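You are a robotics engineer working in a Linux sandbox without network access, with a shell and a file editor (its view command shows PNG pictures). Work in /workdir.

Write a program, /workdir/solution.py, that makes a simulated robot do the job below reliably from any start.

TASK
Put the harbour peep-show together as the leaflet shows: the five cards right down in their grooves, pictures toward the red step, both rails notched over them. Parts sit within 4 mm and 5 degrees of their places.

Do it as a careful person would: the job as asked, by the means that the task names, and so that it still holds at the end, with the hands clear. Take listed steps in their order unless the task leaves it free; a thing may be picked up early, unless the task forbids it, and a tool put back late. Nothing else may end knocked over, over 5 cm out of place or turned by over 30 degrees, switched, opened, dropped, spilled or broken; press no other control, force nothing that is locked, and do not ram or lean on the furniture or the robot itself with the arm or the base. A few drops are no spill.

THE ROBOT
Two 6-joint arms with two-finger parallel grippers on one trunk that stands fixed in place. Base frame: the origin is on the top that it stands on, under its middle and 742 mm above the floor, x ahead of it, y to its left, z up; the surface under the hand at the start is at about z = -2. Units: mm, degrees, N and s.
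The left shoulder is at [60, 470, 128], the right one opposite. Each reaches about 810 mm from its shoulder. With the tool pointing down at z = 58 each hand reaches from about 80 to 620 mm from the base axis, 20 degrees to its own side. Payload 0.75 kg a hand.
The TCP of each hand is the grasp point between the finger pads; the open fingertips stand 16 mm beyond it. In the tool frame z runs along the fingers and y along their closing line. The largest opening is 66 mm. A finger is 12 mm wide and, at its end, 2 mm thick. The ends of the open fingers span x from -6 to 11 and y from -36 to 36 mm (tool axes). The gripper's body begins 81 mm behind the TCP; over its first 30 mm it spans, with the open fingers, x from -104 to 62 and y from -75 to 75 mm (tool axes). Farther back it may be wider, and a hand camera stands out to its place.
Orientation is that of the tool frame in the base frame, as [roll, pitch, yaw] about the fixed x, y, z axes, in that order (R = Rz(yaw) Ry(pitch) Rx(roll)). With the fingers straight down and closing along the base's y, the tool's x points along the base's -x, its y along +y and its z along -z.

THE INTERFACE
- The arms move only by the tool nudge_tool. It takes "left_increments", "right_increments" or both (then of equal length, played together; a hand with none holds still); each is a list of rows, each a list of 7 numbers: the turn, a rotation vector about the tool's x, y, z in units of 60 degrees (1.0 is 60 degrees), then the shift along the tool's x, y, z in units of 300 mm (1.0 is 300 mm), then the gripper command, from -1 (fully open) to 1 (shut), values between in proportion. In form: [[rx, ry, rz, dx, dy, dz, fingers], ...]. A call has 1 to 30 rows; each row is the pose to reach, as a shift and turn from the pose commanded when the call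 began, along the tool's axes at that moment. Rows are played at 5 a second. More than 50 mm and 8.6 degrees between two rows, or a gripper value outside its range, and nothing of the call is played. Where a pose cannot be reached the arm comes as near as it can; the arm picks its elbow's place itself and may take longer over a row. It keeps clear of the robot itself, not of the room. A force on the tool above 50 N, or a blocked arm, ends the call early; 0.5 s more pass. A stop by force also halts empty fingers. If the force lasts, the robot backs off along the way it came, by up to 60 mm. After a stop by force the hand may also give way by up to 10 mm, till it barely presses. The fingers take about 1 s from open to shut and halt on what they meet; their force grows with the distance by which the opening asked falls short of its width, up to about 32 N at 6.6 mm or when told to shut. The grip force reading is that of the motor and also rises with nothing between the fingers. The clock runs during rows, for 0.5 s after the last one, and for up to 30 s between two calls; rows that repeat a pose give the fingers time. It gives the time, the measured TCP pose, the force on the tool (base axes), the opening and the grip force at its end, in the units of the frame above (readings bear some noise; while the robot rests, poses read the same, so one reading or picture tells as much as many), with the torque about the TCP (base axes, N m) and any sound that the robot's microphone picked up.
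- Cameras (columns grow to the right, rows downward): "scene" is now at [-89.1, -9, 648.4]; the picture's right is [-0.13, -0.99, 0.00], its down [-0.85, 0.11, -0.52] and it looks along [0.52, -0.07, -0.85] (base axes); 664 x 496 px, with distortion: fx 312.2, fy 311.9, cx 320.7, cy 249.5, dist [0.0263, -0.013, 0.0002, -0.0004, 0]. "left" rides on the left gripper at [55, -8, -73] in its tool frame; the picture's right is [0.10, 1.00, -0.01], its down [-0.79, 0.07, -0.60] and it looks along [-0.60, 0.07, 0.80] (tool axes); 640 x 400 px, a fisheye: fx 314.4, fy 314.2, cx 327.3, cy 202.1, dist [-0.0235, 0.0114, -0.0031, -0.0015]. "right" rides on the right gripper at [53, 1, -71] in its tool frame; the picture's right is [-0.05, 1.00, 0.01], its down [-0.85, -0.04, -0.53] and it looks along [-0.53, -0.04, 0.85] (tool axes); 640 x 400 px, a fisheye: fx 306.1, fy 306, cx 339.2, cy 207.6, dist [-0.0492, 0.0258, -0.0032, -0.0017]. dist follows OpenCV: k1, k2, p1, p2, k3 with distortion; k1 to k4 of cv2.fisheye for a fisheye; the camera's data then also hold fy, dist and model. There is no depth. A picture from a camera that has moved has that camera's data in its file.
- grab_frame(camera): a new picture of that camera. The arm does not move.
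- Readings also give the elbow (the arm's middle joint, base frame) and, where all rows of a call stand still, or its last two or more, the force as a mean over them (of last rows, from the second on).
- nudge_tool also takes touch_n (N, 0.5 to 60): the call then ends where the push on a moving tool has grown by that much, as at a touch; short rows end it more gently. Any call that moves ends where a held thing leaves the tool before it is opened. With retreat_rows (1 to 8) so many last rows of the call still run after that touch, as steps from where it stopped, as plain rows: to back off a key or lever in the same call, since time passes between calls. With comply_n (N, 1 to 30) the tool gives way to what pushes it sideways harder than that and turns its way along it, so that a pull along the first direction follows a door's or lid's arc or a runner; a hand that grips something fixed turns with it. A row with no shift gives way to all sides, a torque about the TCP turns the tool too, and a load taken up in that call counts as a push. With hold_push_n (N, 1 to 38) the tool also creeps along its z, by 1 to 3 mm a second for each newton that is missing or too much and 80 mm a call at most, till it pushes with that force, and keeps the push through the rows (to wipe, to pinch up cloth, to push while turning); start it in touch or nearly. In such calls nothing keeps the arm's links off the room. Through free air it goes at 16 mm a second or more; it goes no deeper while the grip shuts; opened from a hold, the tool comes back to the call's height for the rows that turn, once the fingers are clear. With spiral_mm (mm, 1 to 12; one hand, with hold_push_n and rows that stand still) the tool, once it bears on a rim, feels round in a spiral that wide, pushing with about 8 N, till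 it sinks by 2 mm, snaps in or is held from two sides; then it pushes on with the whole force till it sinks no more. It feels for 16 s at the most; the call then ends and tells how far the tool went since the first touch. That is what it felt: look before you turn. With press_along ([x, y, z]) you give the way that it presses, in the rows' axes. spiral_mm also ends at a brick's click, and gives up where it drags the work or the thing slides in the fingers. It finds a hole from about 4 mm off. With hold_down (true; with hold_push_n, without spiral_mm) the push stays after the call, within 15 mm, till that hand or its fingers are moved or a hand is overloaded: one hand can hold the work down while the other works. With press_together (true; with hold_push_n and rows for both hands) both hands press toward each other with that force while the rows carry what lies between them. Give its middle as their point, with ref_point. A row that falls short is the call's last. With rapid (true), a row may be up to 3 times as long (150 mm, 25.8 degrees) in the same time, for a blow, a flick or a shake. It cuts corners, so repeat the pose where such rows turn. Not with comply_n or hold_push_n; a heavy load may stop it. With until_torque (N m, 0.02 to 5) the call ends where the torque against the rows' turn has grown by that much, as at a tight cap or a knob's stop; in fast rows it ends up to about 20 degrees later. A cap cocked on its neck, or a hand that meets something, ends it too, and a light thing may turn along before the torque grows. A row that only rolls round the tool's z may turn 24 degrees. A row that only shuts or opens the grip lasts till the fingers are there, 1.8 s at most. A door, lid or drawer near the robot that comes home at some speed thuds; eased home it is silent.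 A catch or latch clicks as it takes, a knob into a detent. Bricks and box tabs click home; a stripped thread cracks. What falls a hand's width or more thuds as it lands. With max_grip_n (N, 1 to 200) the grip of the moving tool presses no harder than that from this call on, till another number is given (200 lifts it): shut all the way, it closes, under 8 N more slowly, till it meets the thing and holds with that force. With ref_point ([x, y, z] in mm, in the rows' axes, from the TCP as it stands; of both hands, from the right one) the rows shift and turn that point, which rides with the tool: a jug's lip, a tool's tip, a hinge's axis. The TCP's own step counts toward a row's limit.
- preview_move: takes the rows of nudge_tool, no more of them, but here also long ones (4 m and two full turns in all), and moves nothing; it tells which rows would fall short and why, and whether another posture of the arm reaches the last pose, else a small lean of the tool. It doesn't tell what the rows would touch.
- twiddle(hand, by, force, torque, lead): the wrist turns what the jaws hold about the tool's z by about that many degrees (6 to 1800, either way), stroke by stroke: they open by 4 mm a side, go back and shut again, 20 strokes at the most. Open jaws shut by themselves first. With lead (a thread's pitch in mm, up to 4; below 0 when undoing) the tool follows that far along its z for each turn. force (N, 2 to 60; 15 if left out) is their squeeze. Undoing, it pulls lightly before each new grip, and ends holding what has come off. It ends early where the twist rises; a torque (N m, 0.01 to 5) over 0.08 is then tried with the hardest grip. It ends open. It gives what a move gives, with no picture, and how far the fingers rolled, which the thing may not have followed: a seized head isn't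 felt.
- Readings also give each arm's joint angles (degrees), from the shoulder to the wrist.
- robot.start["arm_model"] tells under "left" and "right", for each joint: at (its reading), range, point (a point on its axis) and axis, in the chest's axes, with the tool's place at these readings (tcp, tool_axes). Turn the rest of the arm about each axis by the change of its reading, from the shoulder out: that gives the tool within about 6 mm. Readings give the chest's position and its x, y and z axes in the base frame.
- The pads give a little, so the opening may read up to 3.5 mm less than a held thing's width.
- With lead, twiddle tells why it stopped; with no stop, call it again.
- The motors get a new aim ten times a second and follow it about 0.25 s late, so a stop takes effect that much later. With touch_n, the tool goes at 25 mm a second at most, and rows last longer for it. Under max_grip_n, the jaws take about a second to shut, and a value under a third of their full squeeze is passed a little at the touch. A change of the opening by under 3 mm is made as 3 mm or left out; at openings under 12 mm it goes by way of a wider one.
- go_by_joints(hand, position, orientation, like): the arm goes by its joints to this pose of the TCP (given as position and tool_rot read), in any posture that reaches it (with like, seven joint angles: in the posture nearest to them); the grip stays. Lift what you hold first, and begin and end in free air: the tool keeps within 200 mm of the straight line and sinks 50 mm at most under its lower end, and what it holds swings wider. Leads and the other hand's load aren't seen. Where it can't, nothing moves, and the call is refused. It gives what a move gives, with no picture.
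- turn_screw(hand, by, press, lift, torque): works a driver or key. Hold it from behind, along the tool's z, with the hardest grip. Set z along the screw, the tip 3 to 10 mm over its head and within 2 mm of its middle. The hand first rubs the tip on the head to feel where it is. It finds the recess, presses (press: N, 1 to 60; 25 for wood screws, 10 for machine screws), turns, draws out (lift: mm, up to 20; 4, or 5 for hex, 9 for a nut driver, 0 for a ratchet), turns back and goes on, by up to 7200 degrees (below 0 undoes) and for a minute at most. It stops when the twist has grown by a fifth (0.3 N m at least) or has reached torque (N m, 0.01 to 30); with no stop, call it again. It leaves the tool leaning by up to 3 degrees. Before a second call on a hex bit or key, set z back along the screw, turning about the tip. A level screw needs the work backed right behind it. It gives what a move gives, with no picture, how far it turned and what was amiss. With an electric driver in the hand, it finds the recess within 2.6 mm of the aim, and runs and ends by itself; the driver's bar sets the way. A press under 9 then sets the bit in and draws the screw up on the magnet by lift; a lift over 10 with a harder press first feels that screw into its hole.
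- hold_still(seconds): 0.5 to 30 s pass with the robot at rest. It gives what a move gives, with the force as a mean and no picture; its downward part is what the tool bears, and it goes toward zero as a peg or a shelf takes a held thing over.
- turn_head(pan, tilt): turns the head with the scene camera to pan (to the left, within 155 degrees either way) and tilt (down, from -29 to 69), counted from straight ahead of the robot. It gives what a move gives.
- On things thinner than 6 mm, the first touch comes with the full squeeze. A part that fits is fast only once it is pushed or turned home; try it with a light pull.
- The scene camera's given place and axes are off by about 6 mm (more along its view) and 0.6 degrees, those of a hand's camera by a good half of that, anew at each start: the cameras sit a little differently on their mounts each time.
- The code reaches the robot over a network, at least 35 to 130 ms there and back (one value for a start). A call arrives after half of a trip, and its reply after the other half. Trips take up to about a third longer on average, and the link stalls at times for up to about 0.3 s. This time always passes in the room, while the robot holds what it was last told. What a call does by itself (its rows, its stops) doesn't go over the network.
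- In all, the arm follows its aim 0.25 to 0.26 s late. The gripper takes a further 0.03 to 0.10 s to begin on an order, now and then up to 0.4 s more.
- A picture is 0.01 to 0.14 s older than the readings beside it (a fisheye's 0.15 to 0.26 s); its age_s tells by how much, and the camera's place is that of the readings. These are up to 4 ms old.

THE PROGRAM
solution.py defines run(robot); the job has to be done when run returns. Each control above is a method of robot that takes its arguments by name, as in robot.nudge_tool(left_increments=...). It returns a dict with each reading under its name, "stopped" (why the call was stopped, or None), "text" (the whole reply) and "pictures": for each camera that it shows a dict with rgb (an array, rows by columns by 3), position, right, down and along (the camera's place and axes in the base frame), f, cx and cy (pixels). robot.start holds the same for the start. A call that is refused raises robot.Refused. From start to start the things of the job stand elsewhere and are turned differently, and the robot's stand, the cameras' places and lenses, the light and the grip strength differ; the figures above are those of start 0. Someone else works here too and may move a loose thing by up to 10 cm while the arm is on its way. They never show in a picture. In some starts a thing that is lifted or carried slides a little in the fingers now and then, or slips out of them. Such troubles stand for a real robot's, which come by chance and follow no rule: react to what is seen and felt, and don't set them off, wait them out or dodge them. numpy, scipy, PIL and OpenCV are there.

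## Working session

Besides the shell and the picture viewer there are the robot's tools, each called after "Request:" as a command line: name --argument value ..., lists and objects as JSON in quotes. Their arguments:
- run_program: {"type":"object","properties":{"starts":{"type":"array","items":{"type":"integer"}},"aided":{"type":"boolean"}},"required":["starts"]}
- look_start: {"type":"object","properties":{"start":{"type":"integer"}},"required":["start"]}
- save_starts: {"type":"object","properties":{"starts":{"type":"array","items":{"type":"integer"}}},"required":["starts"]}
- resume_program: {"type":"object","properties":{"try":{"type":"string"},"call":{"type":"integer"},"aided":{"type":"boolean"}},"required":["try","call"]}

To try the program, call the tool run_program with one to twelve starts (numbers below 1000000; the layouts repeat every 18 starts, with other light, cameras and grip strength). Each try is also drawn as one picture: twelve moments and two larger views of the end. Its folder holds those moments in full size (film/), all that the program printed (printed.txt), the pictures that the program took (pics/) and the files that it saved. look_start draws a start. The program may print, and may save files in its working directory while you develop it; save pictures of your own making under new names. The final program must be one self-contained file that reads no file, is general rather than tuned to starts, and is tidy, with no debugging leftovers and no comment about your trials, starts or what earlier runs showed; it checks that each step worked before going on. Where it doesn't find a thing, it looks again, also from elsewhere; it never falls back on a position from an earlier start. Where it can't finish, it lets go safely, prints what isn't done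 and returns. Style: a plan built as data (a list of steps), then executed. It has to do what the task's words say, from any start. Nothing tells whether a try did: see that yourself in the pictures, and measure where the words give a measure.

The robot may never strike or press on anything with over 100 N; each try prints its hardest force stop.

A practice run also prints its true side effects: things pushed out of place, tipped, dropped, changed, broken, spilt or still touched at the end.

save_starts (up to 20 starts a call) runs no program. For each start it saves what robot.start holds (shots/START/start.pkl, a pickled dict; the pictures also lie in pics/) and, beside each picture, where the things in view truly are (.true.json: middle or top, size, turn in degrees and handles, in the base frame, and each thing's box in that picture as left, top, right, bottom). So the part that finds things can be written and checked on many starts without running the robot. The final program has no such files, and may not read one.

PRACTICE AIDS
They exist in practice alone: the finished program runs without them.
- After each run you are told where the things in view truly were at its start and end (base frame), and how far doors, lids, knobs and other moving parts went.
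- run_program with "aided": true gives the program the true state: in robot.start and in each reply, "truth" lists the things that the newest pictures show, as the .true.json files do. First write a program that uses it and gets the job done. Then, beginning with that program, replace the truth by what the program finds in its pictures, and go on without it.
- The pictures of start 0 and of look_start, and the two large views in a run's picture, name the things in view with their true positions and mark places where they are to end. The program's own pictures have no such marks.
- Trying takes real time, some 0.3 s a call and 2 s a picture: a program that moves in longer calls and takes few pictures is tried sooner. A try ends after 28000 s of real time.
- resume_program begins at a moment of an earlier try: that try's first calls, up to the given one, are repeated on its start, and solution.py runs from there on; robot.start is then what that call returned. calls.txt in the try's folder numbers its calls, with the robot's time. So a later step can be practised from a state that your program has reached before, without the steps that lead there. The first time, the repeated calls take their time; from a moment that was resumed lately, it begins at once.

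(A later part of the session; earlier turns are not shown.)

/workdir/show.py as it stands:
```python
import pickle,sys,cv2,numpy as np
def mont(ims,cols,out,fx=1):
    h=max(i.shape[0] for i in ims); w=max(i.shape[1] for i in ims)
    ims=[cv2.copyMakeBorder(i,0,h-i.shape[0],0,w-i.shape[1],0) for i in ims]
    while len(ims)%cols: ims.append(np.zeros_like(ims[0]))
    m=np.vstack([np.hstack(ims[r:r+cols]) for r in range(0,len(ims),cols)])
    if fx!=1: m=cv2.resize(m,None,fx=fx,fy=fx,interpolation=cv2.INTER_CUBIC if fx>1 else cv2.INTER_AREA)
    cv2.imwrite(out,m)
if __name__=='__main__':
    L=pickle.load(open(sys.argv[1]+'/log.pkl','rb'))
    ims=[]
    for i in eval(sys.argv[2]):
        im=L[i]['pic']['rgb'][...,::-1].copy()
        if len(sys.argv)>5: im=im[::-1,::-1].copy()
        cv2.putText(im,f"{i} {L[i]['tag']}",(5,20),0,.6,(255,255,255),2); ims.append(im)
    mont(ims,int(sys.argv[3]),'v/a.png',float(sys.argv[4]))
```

```bash
cd /workdir && cat src/f_scout.py src/g_grips.py; ls; ls runs 2>/dev/null | tail; cat lg.sh f4.py f5.py
```

```text
# ---------------------------------------------------------------- finding things

Guess = namedtuple("Guess", "pose doubt handicap")


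def rolled(rail, size, degrees):
    """A rail's pose after a turn round its long axis."""
    middle = frame(size * SHAPES[RAILS[0]].middle)
    return rail @ middle @ turn("y", degrees) @ inverse(middle)


class Scout:
    """Finds the stage, the leaflet and the parts, and keeps track of them."""

    IN_HAND = (spread((1, 0.1, 1), (0.15, 1.5, 0.15)), spread((4, 0.3, 4), (1, 6, 1)), spread((14, 0.5, 8), (2, 18, 2)))
    AT_REST = (spread(0.8, 0.8), spread(4, 4), spread((3, 25, 3), 2), spread(12, 10))

    def __init__(self, rig):
        self.rig, self.belief, self.eyes = rig, rig.belief, rig.eyes

    def viewpoints(self):
        """Looks from where the hands are, then from one place after another."""
        rig = self.rig
        yield rig.look(*CAMERAS)
        for x, y in ((400, 280), (220, 250), (260, 140), (430, 140)):
            rig.move({hand: rig.aloft(hand, frame((x, side * y, 0)) @ turn("z", -30 * side) @ DOWN, 110)
                      for hand, side in SIDE.items()})
            yield rig.look(*CAMERAS)

    def find_stage(self):
        rig, belief, eyes = self.rig, self.belief, self.eyes
        for name in SHAPES:
            if belief.parent.get(name) not in HANDS:
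                belief.forget(name)
        rig.turn_head(0, 58)
        for _ in self.viewpoints():
            for pose in eyes.spot("scene", "stage", frame((0, 0, -18)), 25, count=4):
                belief.put("board", None, pose, spread((9, 7, 6), (0.1, 0.1, 2.5)))
                belief.put("stage", "board", np.eye(4), spread((0.6, 0.6, 0.1), (0.05, 0.05, 0.4)))
                if eyes.align(["scene"], ["board", "stage"], least=0.55) >= 0.55:
                    rig.stand_back()
                    if len(rig.look(*CAMERAS)) < len(CAMERAS):
                        raise Trouble("the cameras do not agree on the stage")
                    return
            belief.forget("stage")
            belief.forget("board")
        raise Trouble("the stage is not in sight")

    def read_leaflet(self):
        """Gives the cards in the order in which the leaflet puts them in, from the back to the front."""
        rig, eyes = self.rig, self.eyes
        for _ in self.viewpoints():
            sheet = eyes.sheet("scene", self.belief.pose("board") @ EASEL)
            if sheet is not None:
                break
        else:
            raise Trouble("the leaflet is not in sight")
        for hand in sorted(HANDS, key=lambda hand: -SIDE[hand] * sheet[1, 3]):
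            order, margin = card_order([self.read_panel(hand, sheet @ frame((0, *spot))) for spot in PANELS])
            rig.stand_back()
            if margin > 0.06:
                return order
        raise Trouble("the leaflet cannot be made out")

    def read_panel(self, hand, panel):
        rig, other = self.rig, OTHER[hand]
        views = [frame(panel[:3, 3]) @ turn("z", -slant * SIDE[hand]) @ turn("y", -48) @ DOWN @ frame((35, 0, -190))
                 for slant in (15, 25, 35, 45, 55)]
        view = min(views, key=lambda view: max(rig.chains[hand].strain(view), 1))
        rig.move({hand: view, other: rig.lookout(other, 120 * SIDE[other])})
        rig.look(hand)
        return self.eyes.ink(hand, panel)

    def locate(self, part, fresh=True):
        """Seeks a part wherever it can be; unless the pictures have to be fresh, in the newest ones first."""
        self.belief.forget(part)
        seek = self.seek_card if part in CARDS else self.seek_rail
        if not fresh and seek(part, list(self.eyes.pictures)):
            return
        if not any(seek(part, cameras) for cameras in self.viewpoints()):
            raise Trouble(f"the {part} is not in sight")

    def vacant(self, poses):
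        """Those of the poses where no part is known to be."""
        taken = [self.belief.pose(part) for part in CARDS + RAILS if self.belief.knows(part)]
        return [pose for pose in poses if all(apart(pose, other)[0] > 12 for other in taken)]

    def seek_card(self, card, cameras):
        poses = self.vacant([self.belief.place(seat) @ turn("z", way) for seat in HOLDER_SEATS + GROOVE_SEATS for way in (0, 180)])
        poses.sort(key=lambda pose: -self.eyes.colouring(cameras, card, pose))
        guesses = [Guess(pose, spread((0.5, slide, 0.5), (0.3, 2, 0.3)), 0) for slide in (3, 20) for pose in poses[:3]]
        return self.eyes.recognise(cameras, card, guesses, np.eye(4), least=0.6, enough=0.75)

    def seek_rail(self, rail, cameras):
        belief, eyes, middle = self.belief, self.eyes, SHAPES[rail].middle
        guesses = [Guess(pose, spread(3, 3), 0) for pose in self.vacant(map(belief.place, RAIL_SEATS.values()))]
        if eyes.recognise(cameras, rail, guesses, frame(middle), least=0.7):
            return True
        board = belief.pose("board")
        poses = [pose for camera in cameras[::-1] for pose in eyes.spot(camera, rail, frame(-middle), board[2, 3] + 8, count=6)]
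        for pose in poses:
            if carry(inverse(board), pose[:3, 3])[0] < BOARD_X[1]:
                guesses = [Guess(rolled(pose, belief.scale, roll), spread(6, 5), 0) for roll in (0, 90, 270)]
                if eyes.recognise(cameras, rail, guesses, frame(middle), least=0.6) and self.examine(rail):
                    return True
        return False

    def examine(self, rail):
        """Looks at a rail from near by and from the side, to see which way its teeth point."""
        rig, belief, middle = self.rig, self.belief, SHAPES[rail].middle
        pose = belief.pose(rail, middle)
        hand = "left" if pose[1, 3] > 0 else "right"
        heading = frame(pose[:3, 3]) @ turn("z", np.degrees(np.arctan2(pose[1, 1], pose[0, 1])))
        views = [heading @ frame((0, aside, 0)) @ turn("z", way) @ DOWN for aside in (-110, 110) for way in (0, 180)]
        view = min(views, key=lambda view: rig.chains[hand].strain(raised(view, 160)) + abs(view[0, 3] - 260) / 100)
        rig.move({hand: rig.aloft(hand, view), OTHER[hand]: rig.lookout(OTHER[hand], -60 * SIDE[hand])})
        cameras = rig.look(*CAMERAS)
        for doubt in (spread(5, 5), spread(2, 2)):
            poses = [rolled(belief.pose(rail), belief.scale, roll) for roll in (0, 90, 180, 270)]
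            guesses = [Guess(pose, doubt, 0.05 * (pose[2, 2] < -0.7)) for pose in poses]
            if not self.eyes.recognise(cameras, rail, guesses, frame(middle), least=0.65, enough=1):
                belief.forget(rail)
                return False
        return True

    def track(self, part, cameras):
        """Fits a part to the newest pictures, with more and more room to have moved; tells whether it is there."""
        belief = self.belief
        held = belief.parent[part] in HANDS
        about = inverse(belief.local[part]) if held else frame(SHAPES[part].middle)
        guesses = [Guess(belief.pose(part), doubt, 0.03 * i) for i, doubt in enumerate(self.IN_HAND if held else self.AT_REST)]
        return self.eyes.recognise(cameras, part, guesses, about, least=0.55)
# ---------------------------------------------------------------- choosing grips

# The tool's pose in the part's axes, the width between the pads, how far they open beforehand, and how
# ill the grip suits seating the part and passing it to the other hand.
Grip = namedtuple("Grip", "pose width gap seating passing")
IMPOSSIBLE, HANDOVER = 100.0, 25.0


def pinch(spot, lean, way, beyond):
    """A tool that comes down on a spot and closes along its x, with the fingers ending so far beyond it."""
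    return spot @ turn("x", lean) @ turn("z", way) @ DOWN @ frame((0, 0, beyond) - FINGER_END)


def grips(part, size):
    for way, (room, tight) in product((-90, 90), ((30, 0.0), (15, 0.6))):
        if part in CARDS:
            for lean in range(-40, 41, 10):
                pose = pinch(frame((0, 0, size * CARD_TOP - 9)), lean, way, 13)
                yield Grip(pose, 3, 3 + room, tight + (lean / 25) ** 2, IMPOSSIBLE)
            continue
        for roll, y, lean in product((0, 90, 180, 270), (-42, -14, 14, 42), range(-30, 31, 15)):
            high, wide = size * np.array((12, RAIL_TOP) if roll % 180 else (RAIL_TOP, 12))
            spot = frame((0, size * y, size * RAIL_TOP / 2)) @ turn("y", roll)
            spot = spot @ frame((0, 0, max(high / 2 - 11, 5.5 + abs(lean) / 14 - high / 2)))
            outer = abs(y) > PITCH
            yield Grip(pinch(spot, lean, way, 4), wide, round(wide) + room,
                       tight + (lean / 20) ** 2 + 2 * outer + IMPOSSIBLE * (roll > 0),
                       tight + (lean / 20 + np.sign(y)) ** 2 + 2 * (not outer))


def cheapest(options):
    return min(options, key=lambda option: option[0])


class Planner:
    """Weighs grips by the arms' reach and by the room round the gripper, for one part and its seat."""

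    def __init__(self, rig, part, seat):
        self.belief, self.chains, self.part, self.seat = rig.belief, rig.chains, part, seat
        others = [name for name in SHAPES if name != part and self.belief.knows(name)]
        mast = [(45 * np.cos(angle), 45 * np.sin(angle), z) for angle in np.arange(0, 6.3, 0.5) for z in range(0, 400, 20)]
        self.obstacles = np.vstack([mast] + [carry(self.belief.pose(name), self.belief.scale * SHAPES[name].points)
                                             for name in others])

    @staticmethod
    def crowding(pose, gap, points, wanted):
        room = hand_bulk(gap).distance(carry(inverse(pose), points)).min()
        return IMPOSSIBLE if room < 0 else 5 * max(1 - room / wanted, 0) ** 2

    def cost(self, hand, pose, gap, lift):
        """How awkward it is to come down to this pose from so far above."""
        if pose[2, 2] > -0.64:
            return IMPOSSIBLE
        strain = max(self.chains[hand].strain(pose), self.chains[hand].strain(raised(pose, lift)))
        return strain if strain >= IMPOSSIBLE else strain + self.crowding(pose, gap, self.obstacles, 8)

    def seating(self, hand, hold):
        """The cost of seating the part with this hold, and the tool's pose then."""
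        ends = [goal @ hold for goal in self.belief.goals(self.part, self.seat)]
        return cheapest((self.cost(hand, end, release_gap(self.part), self.seat.depth + 20), end) for end in ends)

    def choose(self, hands, taking):
        """The best hand and grip, and the part's pose for it; `taking` gives the cost of a grip and that pose."""
        options = []
        for hand, grip in product(hands, grips(self.part, self.belief.scale)):
            cost, pose = taking(hand, grip)
            if cost < IMPOSSIBLE:
                seating = grip.seating + (self.seating(hand, grip.pose)[0] if grip.seating < IMPOSSIBLE else 0)
                cost += min(seating, HANDOVER + grip.passing)
            options.append((cost, hand, grip, pose))
        if cheapest(options)[0] >= IMPOSSIBLE:
            raise Trouble(f"there is no way to take the {self.part}")
        return cheapest(options)[1:]

    def pick(self):
        pose = self.belief.pose(self.part)

        def taking(hand, grip):
            return self.cost(hand, pose @ grip.pose, grip.gap, 40) + max(0, -SIDE[hand] * pose[1, 3]) / 50, pose

        return self.choose(HANDS, taking)

    def handover(self):
        giver, hold = self.belief.parent[self.part], inverse(self.belief.local[self.part])
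        body, meeting = carry(hold, hand_bulk(45).points), frame((320, 0, self.belief.pose("board")[2, 3] + 200))

        def taking(taker, grip):
            tools = {giver: hold, taker: grip.pose}
            left, right = (tools[hand][:3, 2] for hand in HANDS)
            crowding = self.crowding(grip.pose, grip.gap, body, 40)
            if crowding >= IMPOSSIBLE or abs(left @ right) > 0.95:
                return IMPOSSIBLE, None
            y, z = unit(right - left), -unit(left + right)
            pose = meeting @ frame(rotation=[np.cross(y, z), y, z])
            return crowding + sum(self.chains[hand].strain(pose @ tool) for hand, tool in tools.items()), pose

        return self.choose([OTHER[giver]], taking)


def release_gap(part):
    return 16 if part in CARDS else 28
base.py
boards.pkl
build.sh
dev.py
e1.py
e2.py
e3.py
e4.py
ed.py
ev.py
f1.py
f2.py
f3.py
f4.py
f5.py
f6.py
g1.py
geo.py
k1.py
k2.py
k3.py
k4.py
kin.py
lf.py
lg.sh
mdl.py
mont.py
params.pkl
params3.pkl
pics
poses.pkl
poses2.pkl
poses3.pkl
r1.py
runs
shots
show.py
solution.py
src
src_v1
start0
t1.py
t10.py
t11.py
t12.py
t13.py
t2.py
t3.py
t4.py
t5.py
t6.py
t7.py
t8.py
t9.py
v
vw.py
008_start8
009_start15
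009_start3
009_start5
009_start6
010_start10
010_start15
010_start3
010_start6
011_start3
#!/bin/bash
# lg.sh run from to
sed -n "$2,$3p" runs/$1/log.txt | sed -E "s/ +/ /g; s/\[ /[/g; s/ \]/]/g; s/'//g; s/pace: //; s/, free: False/ c/; s/\(left, right, scene\)//; s/-0\. /0 /g; s/, / /g; s/ trim \[[^]]*\]//" 
from dev import *
W,H=260,190; rows=[]
for r in sys.argv[1:]:
    M=load(r)['moves']
    for h in HANDS:
        m=[x for x in M if x['h']==h and x['free']]
        d=np.degrees([x['q']-x['q0'] for x in m]); e=np.degrees([x['cmd']-x['q'] for x in m]); out=f'{r} {h[0]}'
        for j in range(6):
            im=np.full((H,W,3),255,np.uint8); sc=(130,35,65,65,65,65)[j]
            cv2.line(im,(0,H//2),(W,H//2),(200,200,200)); cv2.line(im,(W//2,0),(W//2,H),(200,200,200)); cv2.rectangle(im,(0,0),(W-1,H-1),(0,0,0))
            for t in (.1,1,10):
                for sg in (-1,1): x=int(W/2+sg*np.arcsinh(t/.05)*16); cv2.line(im,(x,H//2-4),(x,H//2+4),(150,150,150))
            for sg in (-1,1): y=int(H/2-sg*.5*sc); cv2.line(im,(W//2-6,y),(W//2+6,y),(0,150,0))
            for a,b,x in zip(d[:,j],e[:,j],m): cv2.circle(im,(int(W/2+np.arcsinh(a/.05)*16),int(H/2-b*sc)),2,(0,0,220) if x['load'] else (200,80,0),-1)
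            cv2.putText(im,f'{r[9:]}{h[0]} j{j}',(3,14),0,.45,(0,0,0)); rows.append(im)
            p,n=e[(d[:,j]>.1)&(d[:,j]<8),j],e[(d[:,j]<-.1)&(d[:,j]>-8),j]
            out+=f' | {np.median(n):.2f} {np.median(p):.2f}'
        print(out)
mont(rows,6,'v/a.png')
from dev import *
M=load(sys.argv[1])['moves']; h=sys.argv[2]; a,b=map(float,sys.argv[3:5])
for x in M:
    if x['h']==h and a<=x['t']<=b:
        q,c,d=np.degrees(x['q']),np.degrees(x['cmd']),np.degrees(x['q']-x['q0'])
        print(f"{x['t']:.0f} n{x['n']} {'f' if x['free'] else 'c'}",*[f"| {q[j]:.2f} d{d[j]:+.2f} e{c[j]-q[j]:+.2f} s{x['slack'][j]:+.1f}" for j in range(3)])
```

```bash
cd /workdir && cat f6.py; cat dev.py | head -40; grep -n "INSERT\|PRINT" runs/010_start3/log.txt
```

```text
from dev import *
X=pickle.load(open(sorted(glob.glob('runs/011*/x.pkl'))[-1],'rb')); ch={h:Chain(X['start'],h) for h in HANDS}; c=ch['left']; L=X['L']
B=Belief(ch); vars(B).update(X['B']); E=Eyes(B); E.shapes.update({h:hand_shape(66) for h in HANDS})
for cc,j in zip(('yellow','blue','red','purple','green'),range(5)): E.suppose(cc,B.place(HOLDER_SEATS[j]))
B.cov*=0; ref=None; f=lambda v,n=1:' '.join(f'{x:+.{n}f}' for x in v)
for d in L:
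    T=reading(d['r'],'left'); jr=np.array(d['r']['left_joint angles'])[c.MOVING]; q=c.solve(T,np.radians(jr)); qc=c.solve(d['cmd'],q)
    p=Picture(d['pic']); E.pictures={'left':p}; B.loosen('left',spread(2,.6)); E.align(['left'],['board','stage']); V=B.pose('left')
    if ref is None: ref=(T,p.pose,V,jr,q,qc)
    Tc=p.pose@inverse(ref[1])@ref[0]; Tv=ref[0]@inverse(ref[2])@V
    print(d['tag'][:2],'cmd',f(np.degrees(qc-ref[5])[:3],2),'| jr',f(jr-ref[3]),'| pose',f(np.degrees(q-ref[4])[:3],2),'| cam',f(np.degrees(c.solve(Tc,q)-ref[4])[:3],2),'| vis',f(np.degrees(c.solve(Tv,q)-ref[4])[:3],2))
print(L[0]['r']['left_tool_rot'],L[0]['pic']['right'].tolist(),L[0]['g'].keys())
import os; os.environ["OMP_NUM_THREADS"]=os.environ["OPENBLAS_NUM_THREADS"]="1"
import glob,pickle,time,json,copy,sys
for f in sorted(glob.glob('/workdir/src/[a-y]_*.py')): exec(compile(open(f).read(),f,'exec'))
from show import mont
np.set_printoptions(precision=2, suppress=True, linewidth=200)
BOARDS=pickle.load(open('/workdir/boards.pkl','rb'))
def board_true(s):
    b=BOARDS[s%18]; return frame(b[:3])@turn('z',b[3]+.15), b[4]*.95
def six(T): return np.r_[T[:3,3],np.degrees(vector_of(T))]
def reading(r,h): return frame(r[h+'_position'],Rotation.from_euler('xyz',r[h+'_tool_rot'],degrees=True).as_matrix())
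def overlay(eyes,cam,f=2,names=None):
    pic=eyes.pictures[cam]; im=cv2.resize(np.clip(pic.rgb[...,::-1],0,255).astype(np.uint8),None,fx=f,fy=f,interpolation=cv2.INTER_CUBIC)
    for o in eyes.outlines([cam],names or [n for n in eyes.shapes if n in eyes.belief.local]):
        o.match(eyes.belief,2); uv=o.linear(eyes.belief)[0]; ok=abs(o.misses(uv))<np.hypot(1,.4*o.zoom)
        for u,k in zip((uv+.5)*f-.5,ok): cv2.circle(im,(int(u[0]*16),int(u[1]*16)),12,(255,255,0) if k else (255,0,255),-1,cv2.LINE_AA,4)
    return im if cam=='scene' else im[::-1,::-1].copy()
def load(run): return pickle.load(open(glob.glob(f'/workdir/runs/{run}*')[0]+'/looks.pkl','rb'))
def revive(D,k,place=True):
    l=D['looks'][k]; ch={h:Chain(D['start'],h) for h in HANDS}; B=Belief(ch); vars(B).update(copy.deepcopy(l['belief'])); E=Eyes(B)
    for h in HANDS: E.shapes[h]=hand_shape(l['opening'][h])
    E.pictures={c:Picture(dict(d,rgb=cv2.imdecode(d['rgb'],1))) for c,d in l['pics'].items()}
    if place and 'stage' in B.local:
        for h in HANDS:
            if h in E.pictures and l['gap'][h]>25: E.align([h],[h],.7)
        E.q={c:E.align([c],['board','stage'],.4) for c in E.pictures}
    return E
def raw(E,c,f=1):
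    im=cv2.resize(np.clip(E.pictures[c].rgb[...,::-1],0,255).astype(np.uint8),None,fx=f,fy=f,interpolation=cv2.INTER_CUBIC)
    return im if c=='scene' else im[::-1,::-1].copy()
43:INSERT yellow
87:PRINT yel 1.5 0.6 0.6
101:INSERT green
146:PRINT Could not put card 2 into its groove: the green is not where it was.
152:INSERT green
225:PRINT Could not put card 2 into its groove: the green does not go right down.
231:INSERT green
303:PRINT Could not put card 2 into its groove: the green does not go right down.
309:INSERT green
344:PRINT Could not put card 2 into its groove: the green caught on the rim of its seat.
350:INSERT green
416:PRINT gre 0.0 1.0 1.0
430:INSERT red
473:PRINT red 0.6 1.4 1.6
487:INSERT blue
530:PRINT Could not put card 4 into its groove: the blue does not line up with its seat.
536:INSERT blue
579:PRINT blu 0.5 1.4 0.8
593:INSERT purple
628:PRINT Could not put card 5 into its groove: the purple does not line up with its seat.
634:INSERT purple
695:PRINT pur 0.8 0.6 0.8
739:INSERT second rail
787:PRINT sec 0.3 0.3 0.6
801:INSERT first rail
849:PRINT fir 0.5 0.5 0.4
853:PRINT The peep-show is together.
854:PRINT cpu 138 looks 129
```

```bash
cd /workdir && python3 f4.py 010_start3 010_start6 010_start10 010_start15
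```

```text
010_start3 l | -0.21 0.05 | -1.47 1.14 | -0.83 -0.01 | 0.13 0.31 | 0.02 0.31 | -0.11 0.00
010_start3 r | -0.57 -0.33 | -0.66 0.69 | -0.78 0.15 | 0.72 0.96 | -0.00 0.30 | -0.53 -0.39
010_start6 l | -0.07 0.28 | -0.62 1.03 | -0.57 0.15 | -0.25 -0.04 | -0.20 0.21 | 0.09 0.30
010_start6 r | -0.03 0.22 | -1.02 0.76 | -0.66 0.40 | -0.22 -0.06 | -0.21 0.29 | 0.10 0.20
010_start10 l | -0.32 0.08 | -0.47 1.15 | -0.85 0.04 | 0.06 0.43 | -0.09 0.35 | -0.25 0.10
010_start10 r | -0.17 0.07 | -0.89 0.56 | -0.50 0.13 | 0.14 0.25 | -0.14 0.20 | -0.34 0.18
010_start15 l | -0.28 0.14 | -0.54 0.78 | -0.50 0.49 | 0.22 0.25 | -0.35 0.19 | -0.18 0.18
010_start15 r | -0.25 0.00 | -0.63 0.91 | -0.60 0.26 | -0.07 0.14 | -0.15 0.08 | -0.09 0.09
```

```bash
cd /workdir && ./lg.sh 010_start3 101 230 | grep -v "^ al\|LOOK" | cut -c1-150
```

```text
INSERT green
 mv t103 l [330. -84. 276.] err [1.4 -1.3 -8.7] [1. 0.2 0.1] F [-5.5 10.0 -5.9] o 2.4 
 mv t103 r [212. -272. 195.] err [-1.1 -0.9 4.2] [0.6 -0.7 0.6] F [-0.5 1.1 -3.6] o 66.1 
 mv t105 l [330. -84. 180.] err [-1.6 -1. -6.4] [0.4 0.1 -0.1] F [-5.2 9.6 -3.4] o 2.4 {25}
 miss green [[-0.9 -1.5 46.2] [-1.5 -1.5 47.2]]
 mv t108 l [330. -84. 168.] err [1.1 -1.1 0.4] [-0.2 0 -0.1] F [6.8 -12.2 2.0] o 2.4 {8}
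 miss green [[0.9 -1.8 43.5] [1.2 -1.8 42.7]]
 mv t111 l [330. -83. 165.] err [1. 0.2 0.2] [0 0 -0.1] F [6.9 -10.1 2.5] o 2.4 {8}
 miss green [[0.8 1.4 38.0] [1.0 1.4 38.9]]
 mv t114 l [330. -84. 164.] err [-1.3 -0.4 -0.] [0.1 0. 0.] F [5.9 -8.7 2.3] o 2.4 {8}
 miss green [[-0.8 -0.9 37.5] [-0.8 -0.9 37.4]]
 mv t116 l [330. -84. 162.] err [-0.5 0.6 -2.7] [0.2 0.3 0.2] F [-1.1 1.0 -2.9] o 2.4 {8}
 miss green [[-1.1 1.8 32.8] [-1.4 1.8 33.9]]
 mv t120 l [330. -84. 166.] err [-0.6 0. 0.6] [0.1 0. -0.1] F [0.0 -0.2 -3.8] o 2.4 {8}
 miss green [[-0.6 -0.7 40.4] [-0.4 -0.7 39.9]]
 mv t122 l [330. -84. 163.] err [2.5 -0.1 0.6] [-0.3 -0.3 0.2] F [0.8 -2.1 3.6] o 2.4 {8 c}
 mv t124 l [330. -84. 159.] err [1.7 -0.5 0.] [-0.3 -0.2 0.2] F [1.5 -2.8 2.4] o 2.4 {8 c}
 mv t125 l [330. -84. 155.] err [2.1 -2. 3.] [-0.7 -0.3 0.4] F [4.3 -4.0 6.7] o 2.4 {8 c}
 mv t126 l [330. -84. 151.] err [2.4 -1.3 3.7] [-0.7 -0.2 0.4] F [3.4 -3.3 5.6] o 2.4 {8 c}
PRINT Could not put card 2 into its groove: the green is not where it was.
 mv t130 l [333. -85. 195.] err [0. 0.4 4.8] [-0.3 -0.2 -0.1] F [-6.6 10.3 -3.2] o 2.4 {20 c}
 mv t132 l [333. -85. 276.] err [0.9 1. 1.9] [-0.4 -0.3 0.] F [0.6 -0.8 -3.9] o 2.4 
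 mv t135 l [217. 109. 286.] err [-2. 1.4 9.4] [-1.1 -0.7 0.4] F [3.4 -6.0 2.7] o 2.4 
 mv t135 r [213. -272. 195.] err [2.3 0.7 -3.1] [-0.5 0.3 -0.3] F [-0.1 0.1 3.5] o 66.1 
INSERT green
 mv t139 l [331. -84. 275.] err [4. 0.2 -6.5] [0.5 0.4 -0.2] F [-6.8 9.0 -5.6] o 2.4 
 mv t139 r [213. -272. 194.] err [-2. -0.1 3.9] [0.7 -0.4 0.4] F [3.6 2.6 1.4] o 66.1 
 mv t141 l [331. -84. 179.] err [0.1 -0.5 -6.2] [0.4 0.3 0.3] F [-6.6 10.3 -3.0] o 2.4 {25}
 miss green [[0.8 -0.8 46.3] [-0.1 -0.8 46.4]]
 mv t143 l [331. -84. 169.] err [0.4 -1.6 0.5] [0 0.2 -0.] F [6.3 -10.4 2.1] o 2.4 {8}
 miss green [[-0.2 -1.5 42.6] [-0.1 -1.5 42.7]]
 mv t146 l [331. -84. 165.] err [-0.3 0.1 0.5] [0.1 0.1 -0.3] F [7.1 -11.5 1.7] o 2.4 {8}
 miss green [[-1.0 0.5 38.6] [-0.5 0.5 39.7]]
 mv t149 l [331. -84. 164.] err [0.9 0.5 -0.3] [0 -0.1 -0.1] F [6.3 -11.1 2.8] o 2.4 {8}
 miss green [[1.1 1.1 37.2] [1.2 1.1 37.6]]
 mv t152 l [331. -84. 162.] err [0.6 0 -0.5] [-0.1 -0.1 0.1] F [7.3 -11.2 2.3] o 2.4 {8}
 miss green [[0.9 -0.5 36.0] [0.7 -0.5 35.3]]
 mv t155 l [331. -84. 158.] err [-0.1 0.8 -3.] [0 0 0.1] F [-1.3 1.5 -0.8] o 2.4 {8 c}
 mv t156 l [331. -84. 155.] err [-1.1 0.8 0.8] [0.2 0.1 -0.1] F [-5.1 8.3 -2.5] o 2.4 {8 c}
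 mv t157 l [331. -84. 152.] err [-0.5 0.1 0.9] [-0.1 -0.1 -0.1] F [1.0 -2.1 2.3] o 2.4 {8 c}
 miss green [[-0.1 -0.6 26.5] [-0.1 -0.6 25.5]]
 mv t160 l [331. -84. 149.] err [-0.5 0.3 3.7] [-0.4 -0.1 -0.1] F [0.3 0.4 1.4] o 2.4 {8 c}
 miss green [[-0.2 -0.2 26.3] [-0.1 -0.2 25.8]]
 mv t163 l [332. -84. 149.] err [-1.2 0.7 3.9] [-0.2 -0.3 0.] F [-4.2 6.4 -0.4] o 2.4 {8 c}
 miss green [[0.6 1.1 26.3] [0.6 1.1 26.8]]
 mv t166 l [329. -84. 149.] err [0.6 0.4 -0.7] [0.1 -0.1 0.] F [6.5 -9.2 1.7] o 2.4 {8 c}
 mv t167 l [329. -84. 145.] err [0.6 0.2 -0.8] [0 -0.1 0.2] F [3.6 -3.7 -1.1] o 2.4 {8 c}
 mv t168 l [329. -84. 141.] err [0.2 0.2 -0.3] [-0.1 -0.1 0.3] F [2.9 -2.1 2.7] o 2.4 {8 c}
 mv t169 l [329. -84. 137.] err [0.2 0.5 -0.3] [-0.1 -0.2 0.1] F [1.9 -3.5 2.4] o 2.4 {8 c}
 mv t171 l [329. -84. 133.] err [0.2 0.4 1.3] [-0.1 -0.3 0.1] F [1.8 -2.4 3.1] o 2.4 {8 c}
 mv t172 l [329. -84. 129.] err [0.2 0.7 3.1] [-0.2 -0.3 -0.1] F [0.6 -1.6 2.9] o 2.4 {8 c}
 mv t174 l [329. -84. 125.] err [0.7 0.6 3.5] [-0.3 -0.4 -0.1] F [0.8 -1.2 2.8] o 2.4 {8 c}
 miss green [[0.1 0.2 2.6] [0.1 0.2 1.8]]
 mv t176 l [331. -83. 125.] err [-0.7 -0.6 3.1] [-0.4 -0.4 0.] F [-2.4 2.3 -0.6] o 2.4 {8 c}
 miss green [[0.1 -0.5 2.7] [0.3 -0.5 0.8]]
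 mv t180 l [331. -86. 126.] err [-0.3 1.4 3.1] [-0.2 -0.5 0.1] F [-4.9 9.5 -2.7] o 2.4 {8 c}
 miss green [[0.4 -0.5 2.3] [0.4 -0.5 1.9]]
PRINT Could not put card 2 into its groove: the green does not go right down.
 mv t183 l [331. -85. 169.] err [-0.9 1.2 -1.2] [0. -0.2 0.2] F [-4.6 7.8 -2.3] o 2.4 {20 c}
 mv t185 l [330. -83. 276.] err [-2.2 1.7 1.4] [-0.1 0.1 -0.1] F [-1.0 1.1 -3.1] o 2.4 
 mv t188 l [218. 109. 286.] err [-1.4 0.7 7.4] [-0.9 -0.7 0.3] F [3.5 -5.7 3.2] o 2.4 
 mv t188 r [213. -272. 194.] err [2. -0.3 -4.5] [-0.7 0.5 -0.7] F [0.6 -0.3 3.3] o 66.1 
```

```bash
cd /workdir && python3 f5.py 010_start3 left 100 175 | cut -c1-140; python3 f5.py 010_start3 right 100 130 | cut -c1-140
```

```text
103 n12 f | 57.93 d+8.41 e+0.22 s+1.0 | 34.02 d+42.49 e+1.01 s+1.0 | 40.20 d-56.57 e-0.89 s-1.0
105 n8 f | 58.36 d+0.43 e+0.02 s+1.0 | 38.27 d+4.26 e+0.90 s+1.0 | 47.56 d+7.36 e-0.77 s+1.0
108 n4 f | 57.95 d-0.42 e-0.15 s-1.0 | 37.78 d-0.50 e-1.58 s-1.0 | 49.41 d+1.85 e-0.06 s+1.0
111 n3 f | 57.93 d-0.02 e+0.24 s+1.0 | 37.61 d-0.17 e-1.60 s-1.0 | 50.47 d+1.06 e-0.00 s+1.0
114 n3 f | 58.16 d+0.23 e+0.06 s+1.0 | 37.27 d-0.33 e-1.55 s-1.0 | 51.35 d+0.89 e-0.06 s+1.0
116 n3 f | 58.03 d-0.13 e-0.21 s-1.0 | 37.33 d+0.05 e-0.90 s-0.4 | 51.87 d+0.52 e-0.45 s+1.0
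120 n4 f | 58.03 d+0.01 e-0.25 s-1.0 | 37.27 d-0.05 e-1.60 s-1.0 | 50.82 d-1.06 e-0.95 s-1.0
122 n3 c | 57.86 d-0.17 e-0.09 s-1.0 | 37.35 d+0.07 e+0.64 s+1.0 | 51.30 d+0.49 e-0.27 s+1.0
124 n3 c | 57.93 d+0.07 e+0.14 s+1.0 | 37.34 d-0.01 e+0.64 s+1.0 | 52.14 d+0.83 e-0.39 s+1.0
125 n3 c | 57.97 d+0.04 e+0.11 s+1.0 | 37.37 d+0.03 e+0.62 s+1.0 | 52.35 d+0.22 e+0.08 s+1.0
126 n4 c | 57.85 d-0.12 e+0.22 s+1.0 | 37.37 d-0.01 e+0.64 s+1.0 | 52.94 d+0.59 e+0.16 s+1.0
130 n6 c | 57.82 d-0.03 e+0.08 s+1.0 | 37.98 d+0.61 e+0.73 s+1.0 | 43.38 d-9.56 e-0.37 s-1.0
132 n6 f | 57.43 d-0.40 e-0.13 s-1.0 | 31.86 d-6.11 e-1.15 s-1.0 | 42.71 d-0.67 e-1.57 s-1.0
135 n12 f | 66.17 d+8.74 e-0.28 s+1.0 | -9.99 d-41.86 e-0.32 s-1.0 | 91.90 d+49.19 e-0.20 s+1.0
139 n12 f | 57.26 d-8.91 e-0.14 s-1.0 | 33.92 d+43.91 e+0.93 s+1.0 | 40.11 d-51.79 e-0.67 s-1.0
141 n8 f | 58.08 d+0.82 e+0.03 s+1.0 | 38.31 d+4.39 e+0.73 s+1.0 | 47.42 d+7.32 e-0.41 s+1.0
143 n3 f | 58.06 d-0.02 e+0.00 s+0.7 | 38.45 d+0.13 e-1.97 s-1.0 | 47.87 d+0.45 e+0.77 s+1.0
146 n4 f | 57.97 d-0.09 e-0.12 s-0.5 | 37.99 d-0.46 e-1.97 s-1.0 | 49.40 d+1.53 e+0.86 s+1.0
149 n3 f | 57.81 d-0.16 e-0.12 s-1.0 | 37.41 d-0.58 e-1.88 s-1.0 | 50.96 d+1.57 e+0.62 s+1.0
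152 n3 f | 57.91 d+0.10 e+0.18 s+1.0 | 37.28 d-0.13 e-1.88 s-1.0 | 51.54 d+0.58 e+0.54 s+1.0
155 n3 c | 57.96 d+0.05 e+0.19 s+1.0 | 37.24 d-0.04 e+0.56 s+1.0 | 52.73 d+1.19 e-0.43 s+1.0
156 n3 c | 58.01 d+0.05 e+0.14 s+1.0 | 37.38 d+0.13 e+0.44 s+1.0 | 52.36 d-0.38 e-0.18 s-1.0
157 n3 c | 58.02 d+0.01 e-0.01 s+0.1 | 37.33 d-0.05 e+0.50 s+1.0 | 53.18 d+0.83 e+0.37 s+1.0
160 n3 c | 57.98 d-0.04 e+0.01 s-0.3 | 37.36 d+0.03 e+0.83 s+1.0 | 53.15 d-0.03 e-0.54 s-1.0
163 n3 c | 57.91 d-0.07 e-0.24 s-1.0 | 37.33 d-0.03 e+0.95 s+1.0 | 53.20 d+0.05 e-0.66 s-1.0
166 n3 c | 58.05 d+0.13 e+0.23 s+1.0 | 37.17 d-0.16 e-1.91 s-1.0 | 54.39 d+1.19 e+0.51 s+1.0
167 n3 c | 58.07 d+0.02 e+0.20 s+1.0 | 37.17 d-0.00 e-0.88 s-0.1 | 55.22 d+0.83 e+0.33 s+1.0
168 n3 c | 58.13 d+0.06 e+0.14 s+1.0 | 37.11 d-0.06 e+0.48 s+1.0 | 55.97 d+0.75 e+0.20 s+1.0
169 n3 c | 58.11 d-0.02 e+0.02 s+0.1 | 37.15 d+0.04 e+0.52 s+1.0 | 56.66 d+0.69 e+0.12 s+1.0
171 n3 c | 58.13 d+0.02 e-0.07 s-0.4 | 37.19 d+0.04 e+0.57 s+1.0 | 57.03 d+0.36 e+0.35 s+1.0
172 n4 c | 58.09 d-0.04 e-0.11 s-1.0 | 37.13 d-0.06 e+0.73 s+1.0 | 57.57 d+0.55 e+0.38 s+1.0
174 n4 c | 58.06 d-0.03 e-0.07 s-0.9 | 37.23 d+0.10 e+0.74 s+1.0 | 58.13 d+0.55 e+0.39 s+1.0
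103 n12 f | 46.92 d-0.34 e-0.72 s-1.0 | -37.21 d-1.58 e-0.24 s-1.0 | 132.28 d-0.44 e-0.82 s-1.0
```

```bash
cd /workdir && python3 f6.py | cut -d'|' -f1,3 | head -90; ls runs/011_start3
```

```text
ot cmd +0.00 +0.00 +0.00 | pose +0.00 +0.00 +0.00 
ot cmd +0.00 -0.00 +0.00 | pose +0.01 -0.02 +0.03 
ot cmd +0.00 -0.00 +0.00 | pose +0.01 -0.02 +0.03 
ot cmd +0.00 -0.00 +0.00 | pose +0.01 -0.02 +0.03 
ot cmd +0.00 -0.00 +0.00 | pose +0.01 -0.02 +0.03 
ot cmd +0.00 -0.00 +0.00 | pose +0.01 -0.02 +0.03 
ot cmd +0.00 -0.00 +0.00 | pose +0.01 -0.02 +0.03 
ot cmd +0.00 -0.00 +0.00 | pose +0.01 -0.02 +0.03 
st cmd +0.00 -0.00 +0.00 | pose +0.01 -0.02 +0.03 
st cmd +0.00 -0.00 +0.00 | pose +0.01 -0.02 +0.03 
st cmd +0.00 -0.00 +0.00 | pose +0.01 -0.02 +0.03 
st cmd +0.00 -0.00 +0.00 | pose +0.01 -0.02 +0.03 
j0 cmd +0.06 -0.00 +0.00 | pose +0.04 -0.11 +0.26 
j0 cmd +0.12 -0.00 +0.00 | pose +0.15 -0.15 +0.33 
j0 cmd +0.18 -0.00 +0.00 | pose +0.15 -0.15 +0.33 
j0 cmd +0.24 -0.00 +0.00 | pose +0.31 -0.25 +0.53 
j0 cmd +0.30 -0.00 +0.00 | pose +0.33 -0.24 +0.51 
j0 cmd +0.36 -0.00 +0.00 | pose +0.45 -0.31 +0.65 
j0 cmd +0.42 -0.00 +0.00 | pose +0.56 -0.28 +0.58 
j0 cmd +0.48 -0.00 +0.00 | pose +0.55 -0.36 +0.75 
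j0 cmd +0.54 -0.00 +0.00 | pose +0.63 -0.31 +0.67 
j0 cmd +0.48 -0.00 +0.00 | pose +0.64 -0.30 +0.64 
j0 cmd +0.42 -0.00 +0.00 | pose +0.64 -0.30 +0.64 
j0 cmd +0.36 -0.00 +0.00 | pose +0.66 -0.29 +0.60 
j0 cmd +0.30 -0.00 +0.00 | pose +0.65 -0.38 +0.79 
j0 cmd +0.24 -0.00 +0.00 | pose +0.60 -0.33 +0.50 
j0 cmd +0.18 -0.00 +0.00 | pose +0.58 -0.32 +0.49 
j0 cmd +0.12 -0.00 +0.00 | pose +0.44 -0.37 +0.54 
j0 cmd +0.06 -0.00 +0.00 | pose +0.44 -0.37 +0.54 
j0 cmd -0.00 -0.00 +0.00 | pose +0.37 -0.29 +0.44 
j1 cmd -0.00 +0.40 +0.00 | pose +0.34 -0.29 +0.17 
j1 cmd -0.00 +0.80 +0.00 | pose +0.36 -0.31 +0.51 
j1 cmd -0.00 +1.20 +0.00 | pose +0.27 -0.31 +0.52 
j1 cmd -0.00 +1.60 +0.00 | pose +0.23 -0.27 +0.46 
j1 cmd -0.00 +2.00 +0.01 | pose +0.25 -0.32 +0.58 
j1 cmd -0.00 +1.60 +0.01 | pose +0.23 -0.23 +0.36 
j1 cmd -0.00 +1.20 +0.01 | pose +0.20 -0.35 +0.61 
j1 cmd -0.00 +0.80 +0.01 | pose +0.23 -0.29 +0.61 
j1 cmd -0.00 +0.40 +0.01 | pose +0.25 -0.36 +0.76 
j1 cmd -0.00 -0.00 +0.01 | pose +0.23 -0.37 +0.79 
j1 cmd -0.00 -0.40 +0.01 | pose +0.21 -0.74 +0.75 
j1 cmd -0.00 -0.80 +0.01 | pose +0.23 -1.02 +0.86 
j1 cmd -0.00 -1.20 +0.01 | pose +0.23 -1.47 +0.57 
j1 cmd -0.00 -1.60 +0.01 | pose +0.23 -1.55 +0.25 
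j1 cmd -0.00 -2.00 +0.01 | pose +0.21 -1.99 +0.47 
j1 cmd -0.00 -1.60 +0.01 | pose +0.21 -2.08 +0.96 
j1 cmd -0.00 -1.20 +0.01 | pose +0.22 -1.96 +0.78 
j1 cmd -0.00 -0.80 +0.01 | pose +0.22 -1.99 +0.84 
j1 cmd -0.00 -0.40 +0.01 | pose +0.24 -1.97 +0.84 
j1 cmd -0.00 -0.00 +0.01 | pose +0.23 -2.01 +0.93 
j1 cmd -0.00 +0.40 +0.01 | pose +0.23 -2.01 +0.93 
j1 cmd -0.00 +0.80 +0.01 | pose +0.20 -1.76 +0.90 
j1 cmd -0.00 +1.20 +0.01 | pose +0.26 -1.53 +1.08 
j2 cmd -0.00 +1.20 +0.21 | pose +0.29 -1.55 +1.16 
j2 cmd -0.00 +1.20 +0.41 | pose +0.24 -1.45 +1.50 
j2 cmd -0.00 +1.20 +0.61 | pose +0.22 -1.36 +1.49 
j2 cmd -0.00 +1.20 +0.81 | pose +0.24 -1.32 +1.43 
j2 cmd -0.00 +1.19 +1.01 | pose +0.26 -1.26 +1.53 
j2 cmd -0.00 +1.19 +1.21 | pose +0.22 -1.34 +2.06 
j2 cmd -0.00 +1.19 +1.01 | pose +0.24 -1.33 +2.08 
j2 cmd -0.00 +1.19 +0.81 | pose +0.24 -1.36 +2.15 
j2 cmd -0.00 +1.19 +0.61 | pose +0.25 -1.39 +1.60 
j2 cmd -0.00 +1.19 +0.41 | pose +0.25 -1.39 +1.60 
j2 cmd -0.00 +1.19 +0.21 | pose +0.24 -1.34 +1.45 
j2 cmd -0.00 +1.19 +0.01 | pose +0.23 -1.31 +0.68 
j2 cmd -0.00 +1.19 -0.19 | pose +0.21 -1.27 +0.64 
j2 cmd -0.00 +1.19 -0.39 | pose +0.20 -1.28 +0.63 
[-177.5, 31.4, 90.1] [0.9922, 0.0893, -0.0875] dict_keys(['stopped', 'text', 'taken'])
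calls.txt
film
film.png
pics
printed.txt
solution.py
x.pkl
```

```bash
cd /workdir && python3 f6.py | sed -n '12,45p'; tail -32 runs/011_start3/solution.py
```

```text
st cmd +0.00 -0.00 +0.00 | jr +0.0 +0.0 +0.1 +0.0 +0.0 +0.0 | pose +0.01 -0.02 +0.03 | cam -0.01 -0.03 +0.04 | vis -0.04 -0.04 +0.10
j0 cmd +0.06 -0.00 +0.00 | jr +0.0 -0.1 +0.4 +0.0 -0.2 +0.0 | pose +0.04 -0.11 +0.26 | cam +0.04 -0.11 +0.28 | vis -0.00 -0.09 +0.28
j0 cmd +0.12 -0.00 +0.00 | jr +0.2 -0.1 +0.4 +0.0 -0.2 +0.0 | pose +0.15 -0.15 +0.33 | cam +0.16 -0.14 +0.32 | vis +0.09 -0.16 +0.38
j0 cmd +0.18 -0.00 +0.00 | jr +0.2 -0.1 +0.4 +0.0 -0.2 +0.0 | pose +0.15 -0.15 +0.33 | cam +0.16 -0.14 +0.32 | vis +0.11 -0.20 +0.45
j0 cmd +0.24 -0.00 +0.00 | jr +0.3 -0.1 +0.4 +0.0 -0.3 +0.0 | pose +0.31 -0.25 +0.53 | cam +0.31 -0.16 +0.36 | vis +0.29 -0.25 +0.54
j0 cmd +0.30 -0.00 +0.00 | jr +0.3 -0.1 +0.4 +0.0 -0.3 +0.0 | pose +0.33 -0.24 +0.51 | cam +0.32 -0.16 +0.36 | vis +0.30 -0.19 +0.41
j0 cmd +0.36 -0.00 +0.00 | jr +0.4 -0.2 +0.6 +0.0 -0.5 +0.0 | pose +0.45 -0.31 +0.65 | cam +0.45 -0.31 +0.64 | vis +0.39 -0.27 +0.61
j0 cmd +0.42 -0.00 +0.00 | jr +0.6 -0.2 +0.6 +0.0 -0.5 +0.2 | pose +0.56 -0.28 +0.58 | cam +0.55 -0.26 +0.60 | vis +0.50 -0.24 +0.55
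j0 cmd +0.48 -0.00 +0.00 | jr +0.6 -0.2 +0.6 +0.0 -0.2 +0.1 | pose +0.55 -0.36 +0.75 | cam +0.55 -0.30 +0.63 | vis +0.52 -0.40 +0.85
j0 cmd +0.54 -0.00 +0.00 | jr +0.6 -0.2 +0.6 +0.0 -0.2 +0.1 | pose +0.63 -0.31 +0.67 | cam +0.65 -0.35 +0.75 | vis +0.58 -0.30 +0.64
j0 cmd +0.48 -0.00 +0.00 | jr +0.6 -0.2 +0.6 +0.0 -0.1 +0.1 | pose +0.64 -0.30 +0.64 | cam +0.65 -0.34 +0.72 | vis +0.57 -0.21 +0.48
j0 cmd +0.42 -0.00 +0.00 | jr +0.6 -0.2 +0.6 +0.0 -0.1 +0.1 | pose +0.64 -0.30 +0.64 | cam +0.65 -0.34 +0.72 | vis +0.59 -0.23 +0.51
j0 cmd +0.36 -0.00 +0.00 | jr +0.6 -0.2 +0.6 +0.1 -0.1 +0.1 | pose +0.66 -0.29 +0.60 | cam +0.65 -0.35 +0.75 | vis +0.57 -0.32 +0.71
j0 cmd +0.30 -0.00 +0.00 | jr +0.6 -0.2 +0.6 +0.1 -0.1 +0.0 | pose +0.65 -0.38 +0.79 | cam +0.65 -0.35 +0.77 | vis +0.60 -0.20 +0.45
j0 cmd +0.24 -0.00 +0.00 | jr +0.6 -0.2 +0.4 +0.1 +0.0 +0.0 | pose +0.60 -0.33 +0.50 | cam +0.58 -0.23 +0.30 | vis +0.52 -0.38 +0.58
j0 cmd +0.18 -0.00 +0.00 | jr +0.6 -0.2 +0.4 +0.1 +0.0 -0.1 | pose +0.58 -0.32 +0.49 | cam +0.56 -0.21 +0.27 | vis +0.49 -0.25 +0.34
j0 cmd +0.12 -0.00 +0.00 | jr +0.4 -0.2 +0.4 +0.2 +0.0 -0.1 | pose +0.44 -0.37 +0.54 | cam +0.41 -0.33 +0.48 | vis +0.41 -0.40 +0.64
j0 cmd +0.06 -0.00 +0.00 | jr +0.4 -0.2 +0.4 +0.2 +0.0 -0.1 | pose +0.44 -0.37 +0.54 | cam +0.41 -0.34 +0.48 | vis +0.38 -0.38 +0.62
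j0 cmd -0.00 -0.00 +0.00 | jr +0.4 -0.2 +0.4 +0.2 -0.2 -0.1 | pose +0.37 -0.29 +0.44 | cam +0.36 -0.29 +0.40 | vis +0.33 -0.38 +0.64
j1 cmd -0.00 +0.40 +0.00 | jr +0.4 -0.2 +0.1 +0.2 +0.2 -0.2 | pose +0.34 -0.29 +0.17 | cam +0.35 -0.26 +0.20 | vis +0.27 -0.29 +0.22
j1 cmd -0.00 +0.80 +0.00 | jr +0.4 -0.2 +0.4 +0.1 -0.4 -0.2 | pose +0.36 -0.31 +0.51 | cam +0.36 -0.29 +0.47 | vis +0.30 -0.23 +0.33
j1 cmd -0.00 +1.20 +0.00 | jr +0.3 -0.2 +0.5 +0.2 -0.2 -0.1 | pose +0.27 -0.31 +0.52 | cam +0.27 -0.28 +0.46 | vis +0.21 -0.32 +0.60
j1 cmd -0.00 +1.60 +0.00 | jr +0.2 -0.2 +0.5 +0.4 -0.3 -0.2 | pose +0.23 -0.27 +0.46 | cam +0.23 -0.27 +0.47 | vis +0.15 -0.26 +0.53
j1 cmd -0.00 +2.00 +0.01 | jr +0.2 -0.2 +0.5 +0.4 -0.3 -0.3 | pose +0.25 -0.32 +0.58 | cam +0.23 -0.27 +0.50 | vis +0.17 -0.25 +0.50
j1 cmd -0.00 +1.60 +0.01 | jr +0.2 -0.2 +0.4 +0.2 -0.5 -0.1 | pose +0.23 -0.23 +0.36 | cam +0.20 -0.29 +0.49 | vis +0.17 -0.25 +0.44
j1 cmd -0.00 +1.20 +0.01 | jr +0.2 -0.2 +0.5 +0.0 -0.3 +0.2 | pose +0.20 -0.35 +0.61 | cam +0.24 -0.30 +0.52 | vis +0.18 -0.31 +0.52
j1 cmd -0.00 +0.80 +0.01 | jr +0.2 -0.2 +0.6 +0.1 -0.4 +0.2 | pose +0.23 -0.29 +0.61 | cam +0.21 -0.30 +0.62 | vis +0.18 -0.30 +0.64
j1 cmd -0.00 +0.40 +0.01 | jr +0.2 -0.2 +0.6 +0.1 -0.5 +0.2 | pose +0.25 -0.36 +0.76 | cam +0.21 -0.28 +0.62 | vis +0.22 -0.27 +0.60
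j1 cmd -0.00 -0.00 +0.01 | jr +0.2 -0.2 +0.6 +0.1 -0.2 +0.2 | pose +0.23 -0.37 +0.79 | cam +0.22 -0.30 +0.67 | vis +0.18 -0.22 +0.55
j1 cmd -0.00 -0.40 +0.01 | jr +0.2 -0.7 +0.7 +0.1 -0.7 +0.1 | pose +0.21 -0.74 +0.75 | cam +0.24 -0.73 +0.75 | vis +0.17 -0.63 +0.48
j1 cmd -0.00 -0.80 +0.01 | jr +0.2 -0.8 +0.6 +0.1 -0.1 +0.1 | pose +0.23 -1.02 +0.86 | cam +0.23 -0.92 +0.67 | vis +0.15 -0.84 +0.54
j1 cmd -0.00 -1.20 +0.01 | jr +0.2 -1.4 +0.6 +0.1 -0.3 +0.0 | pose +0.23 -1.47 +0.57 | cam +0.19 -1.50 +0.65 | vis +0.12 -1.48 +0.66
j1 cmd -0.00 -1.60 +0.01 | jr +0.2 -1.4 +0.1 +0.1 +0.3 +0.1 | pose +0.23 -1.55 +0.25 | cam +0.21 -1.53 +0.21 | vis +0.08 -1.52 +0.27
j1 cmd -0.00 -2.00 +0.01 | jr +0.2 -1.8 +0.4 +0.1 +0.0 -0.1 | pose +0.21 -1.99 +0.47 | cam +0.20 -1.90 +0.31 | vis +0.07 -1.89 +0.40
    for number, step in enumerate(PLAN):
        if not attempt(job, step, ATTEMPTS):
            attempt(job, Step("put down what is held", Job.put_away), 2)
            print("Not done: " + "; ".join(left.text for left in PLAN[number:]) + ".")
            return
    print("The peep-show is together.")

def run(robot):
    import pickle
    job = Job(robot); rig = job.rig; L = []
    old = rig.note
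    def note(r): rig.last = r; old(r)
    rig.note = note
    job.find_stage()
    def rec(tag, pic=True):
        r = rig.last; d = dict(tag=tag, r={k: v for k, v in r.items() if k != 'pictures'}, cmd=rig.command['left'].copy())
        if pic:
            g = robot.grab_frame(camera='left'); d['g'] = {k: v for k, v in g.items() if k != 'pictures'}; d['pic'] = g['pictures']['left']
        L.append(d)
    goal = rig.belief.pose('stage', (34, 0, 160)) @ turn('x', -30) @ turn('z', -90) @ DOWN
    rig.move({'left': raised(goal, 60)}); rig.move({'left': goal}); rig.look(*CAMERAS)
    B = vars(rig.belief.copy()); B.pop('chains')
    for i in range(8):
        rig.move({'right': raised(rig.belief.pose('right'), 5)}); rec('other')
    for i in range(4):
        rig.play({'left': [rig.command['left']] * 2}); rec('still')
    ch = rig.chains['left']
    for j, step, n in ((0, .06, 9), (0, -.06, 9), (1, .4, 5), (1, -.4, 10), (1, .4, 8), (2, .2, 6), (2, -.2, 8)):
        for i in range(n):
            q = ch.solve(rig.command['left'], rig.belief.joints['left']); q[j] += np.radians(step)
            rig.play({'left': [ch.forward(q)[0]] * 3}); rec(f'j{j}')
    pickle.dump(dict(L=L, B=B, start={k: v for k, v in robot.start.items() if k != 'pictures'}), open('x.pkl', 'wb'))
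```

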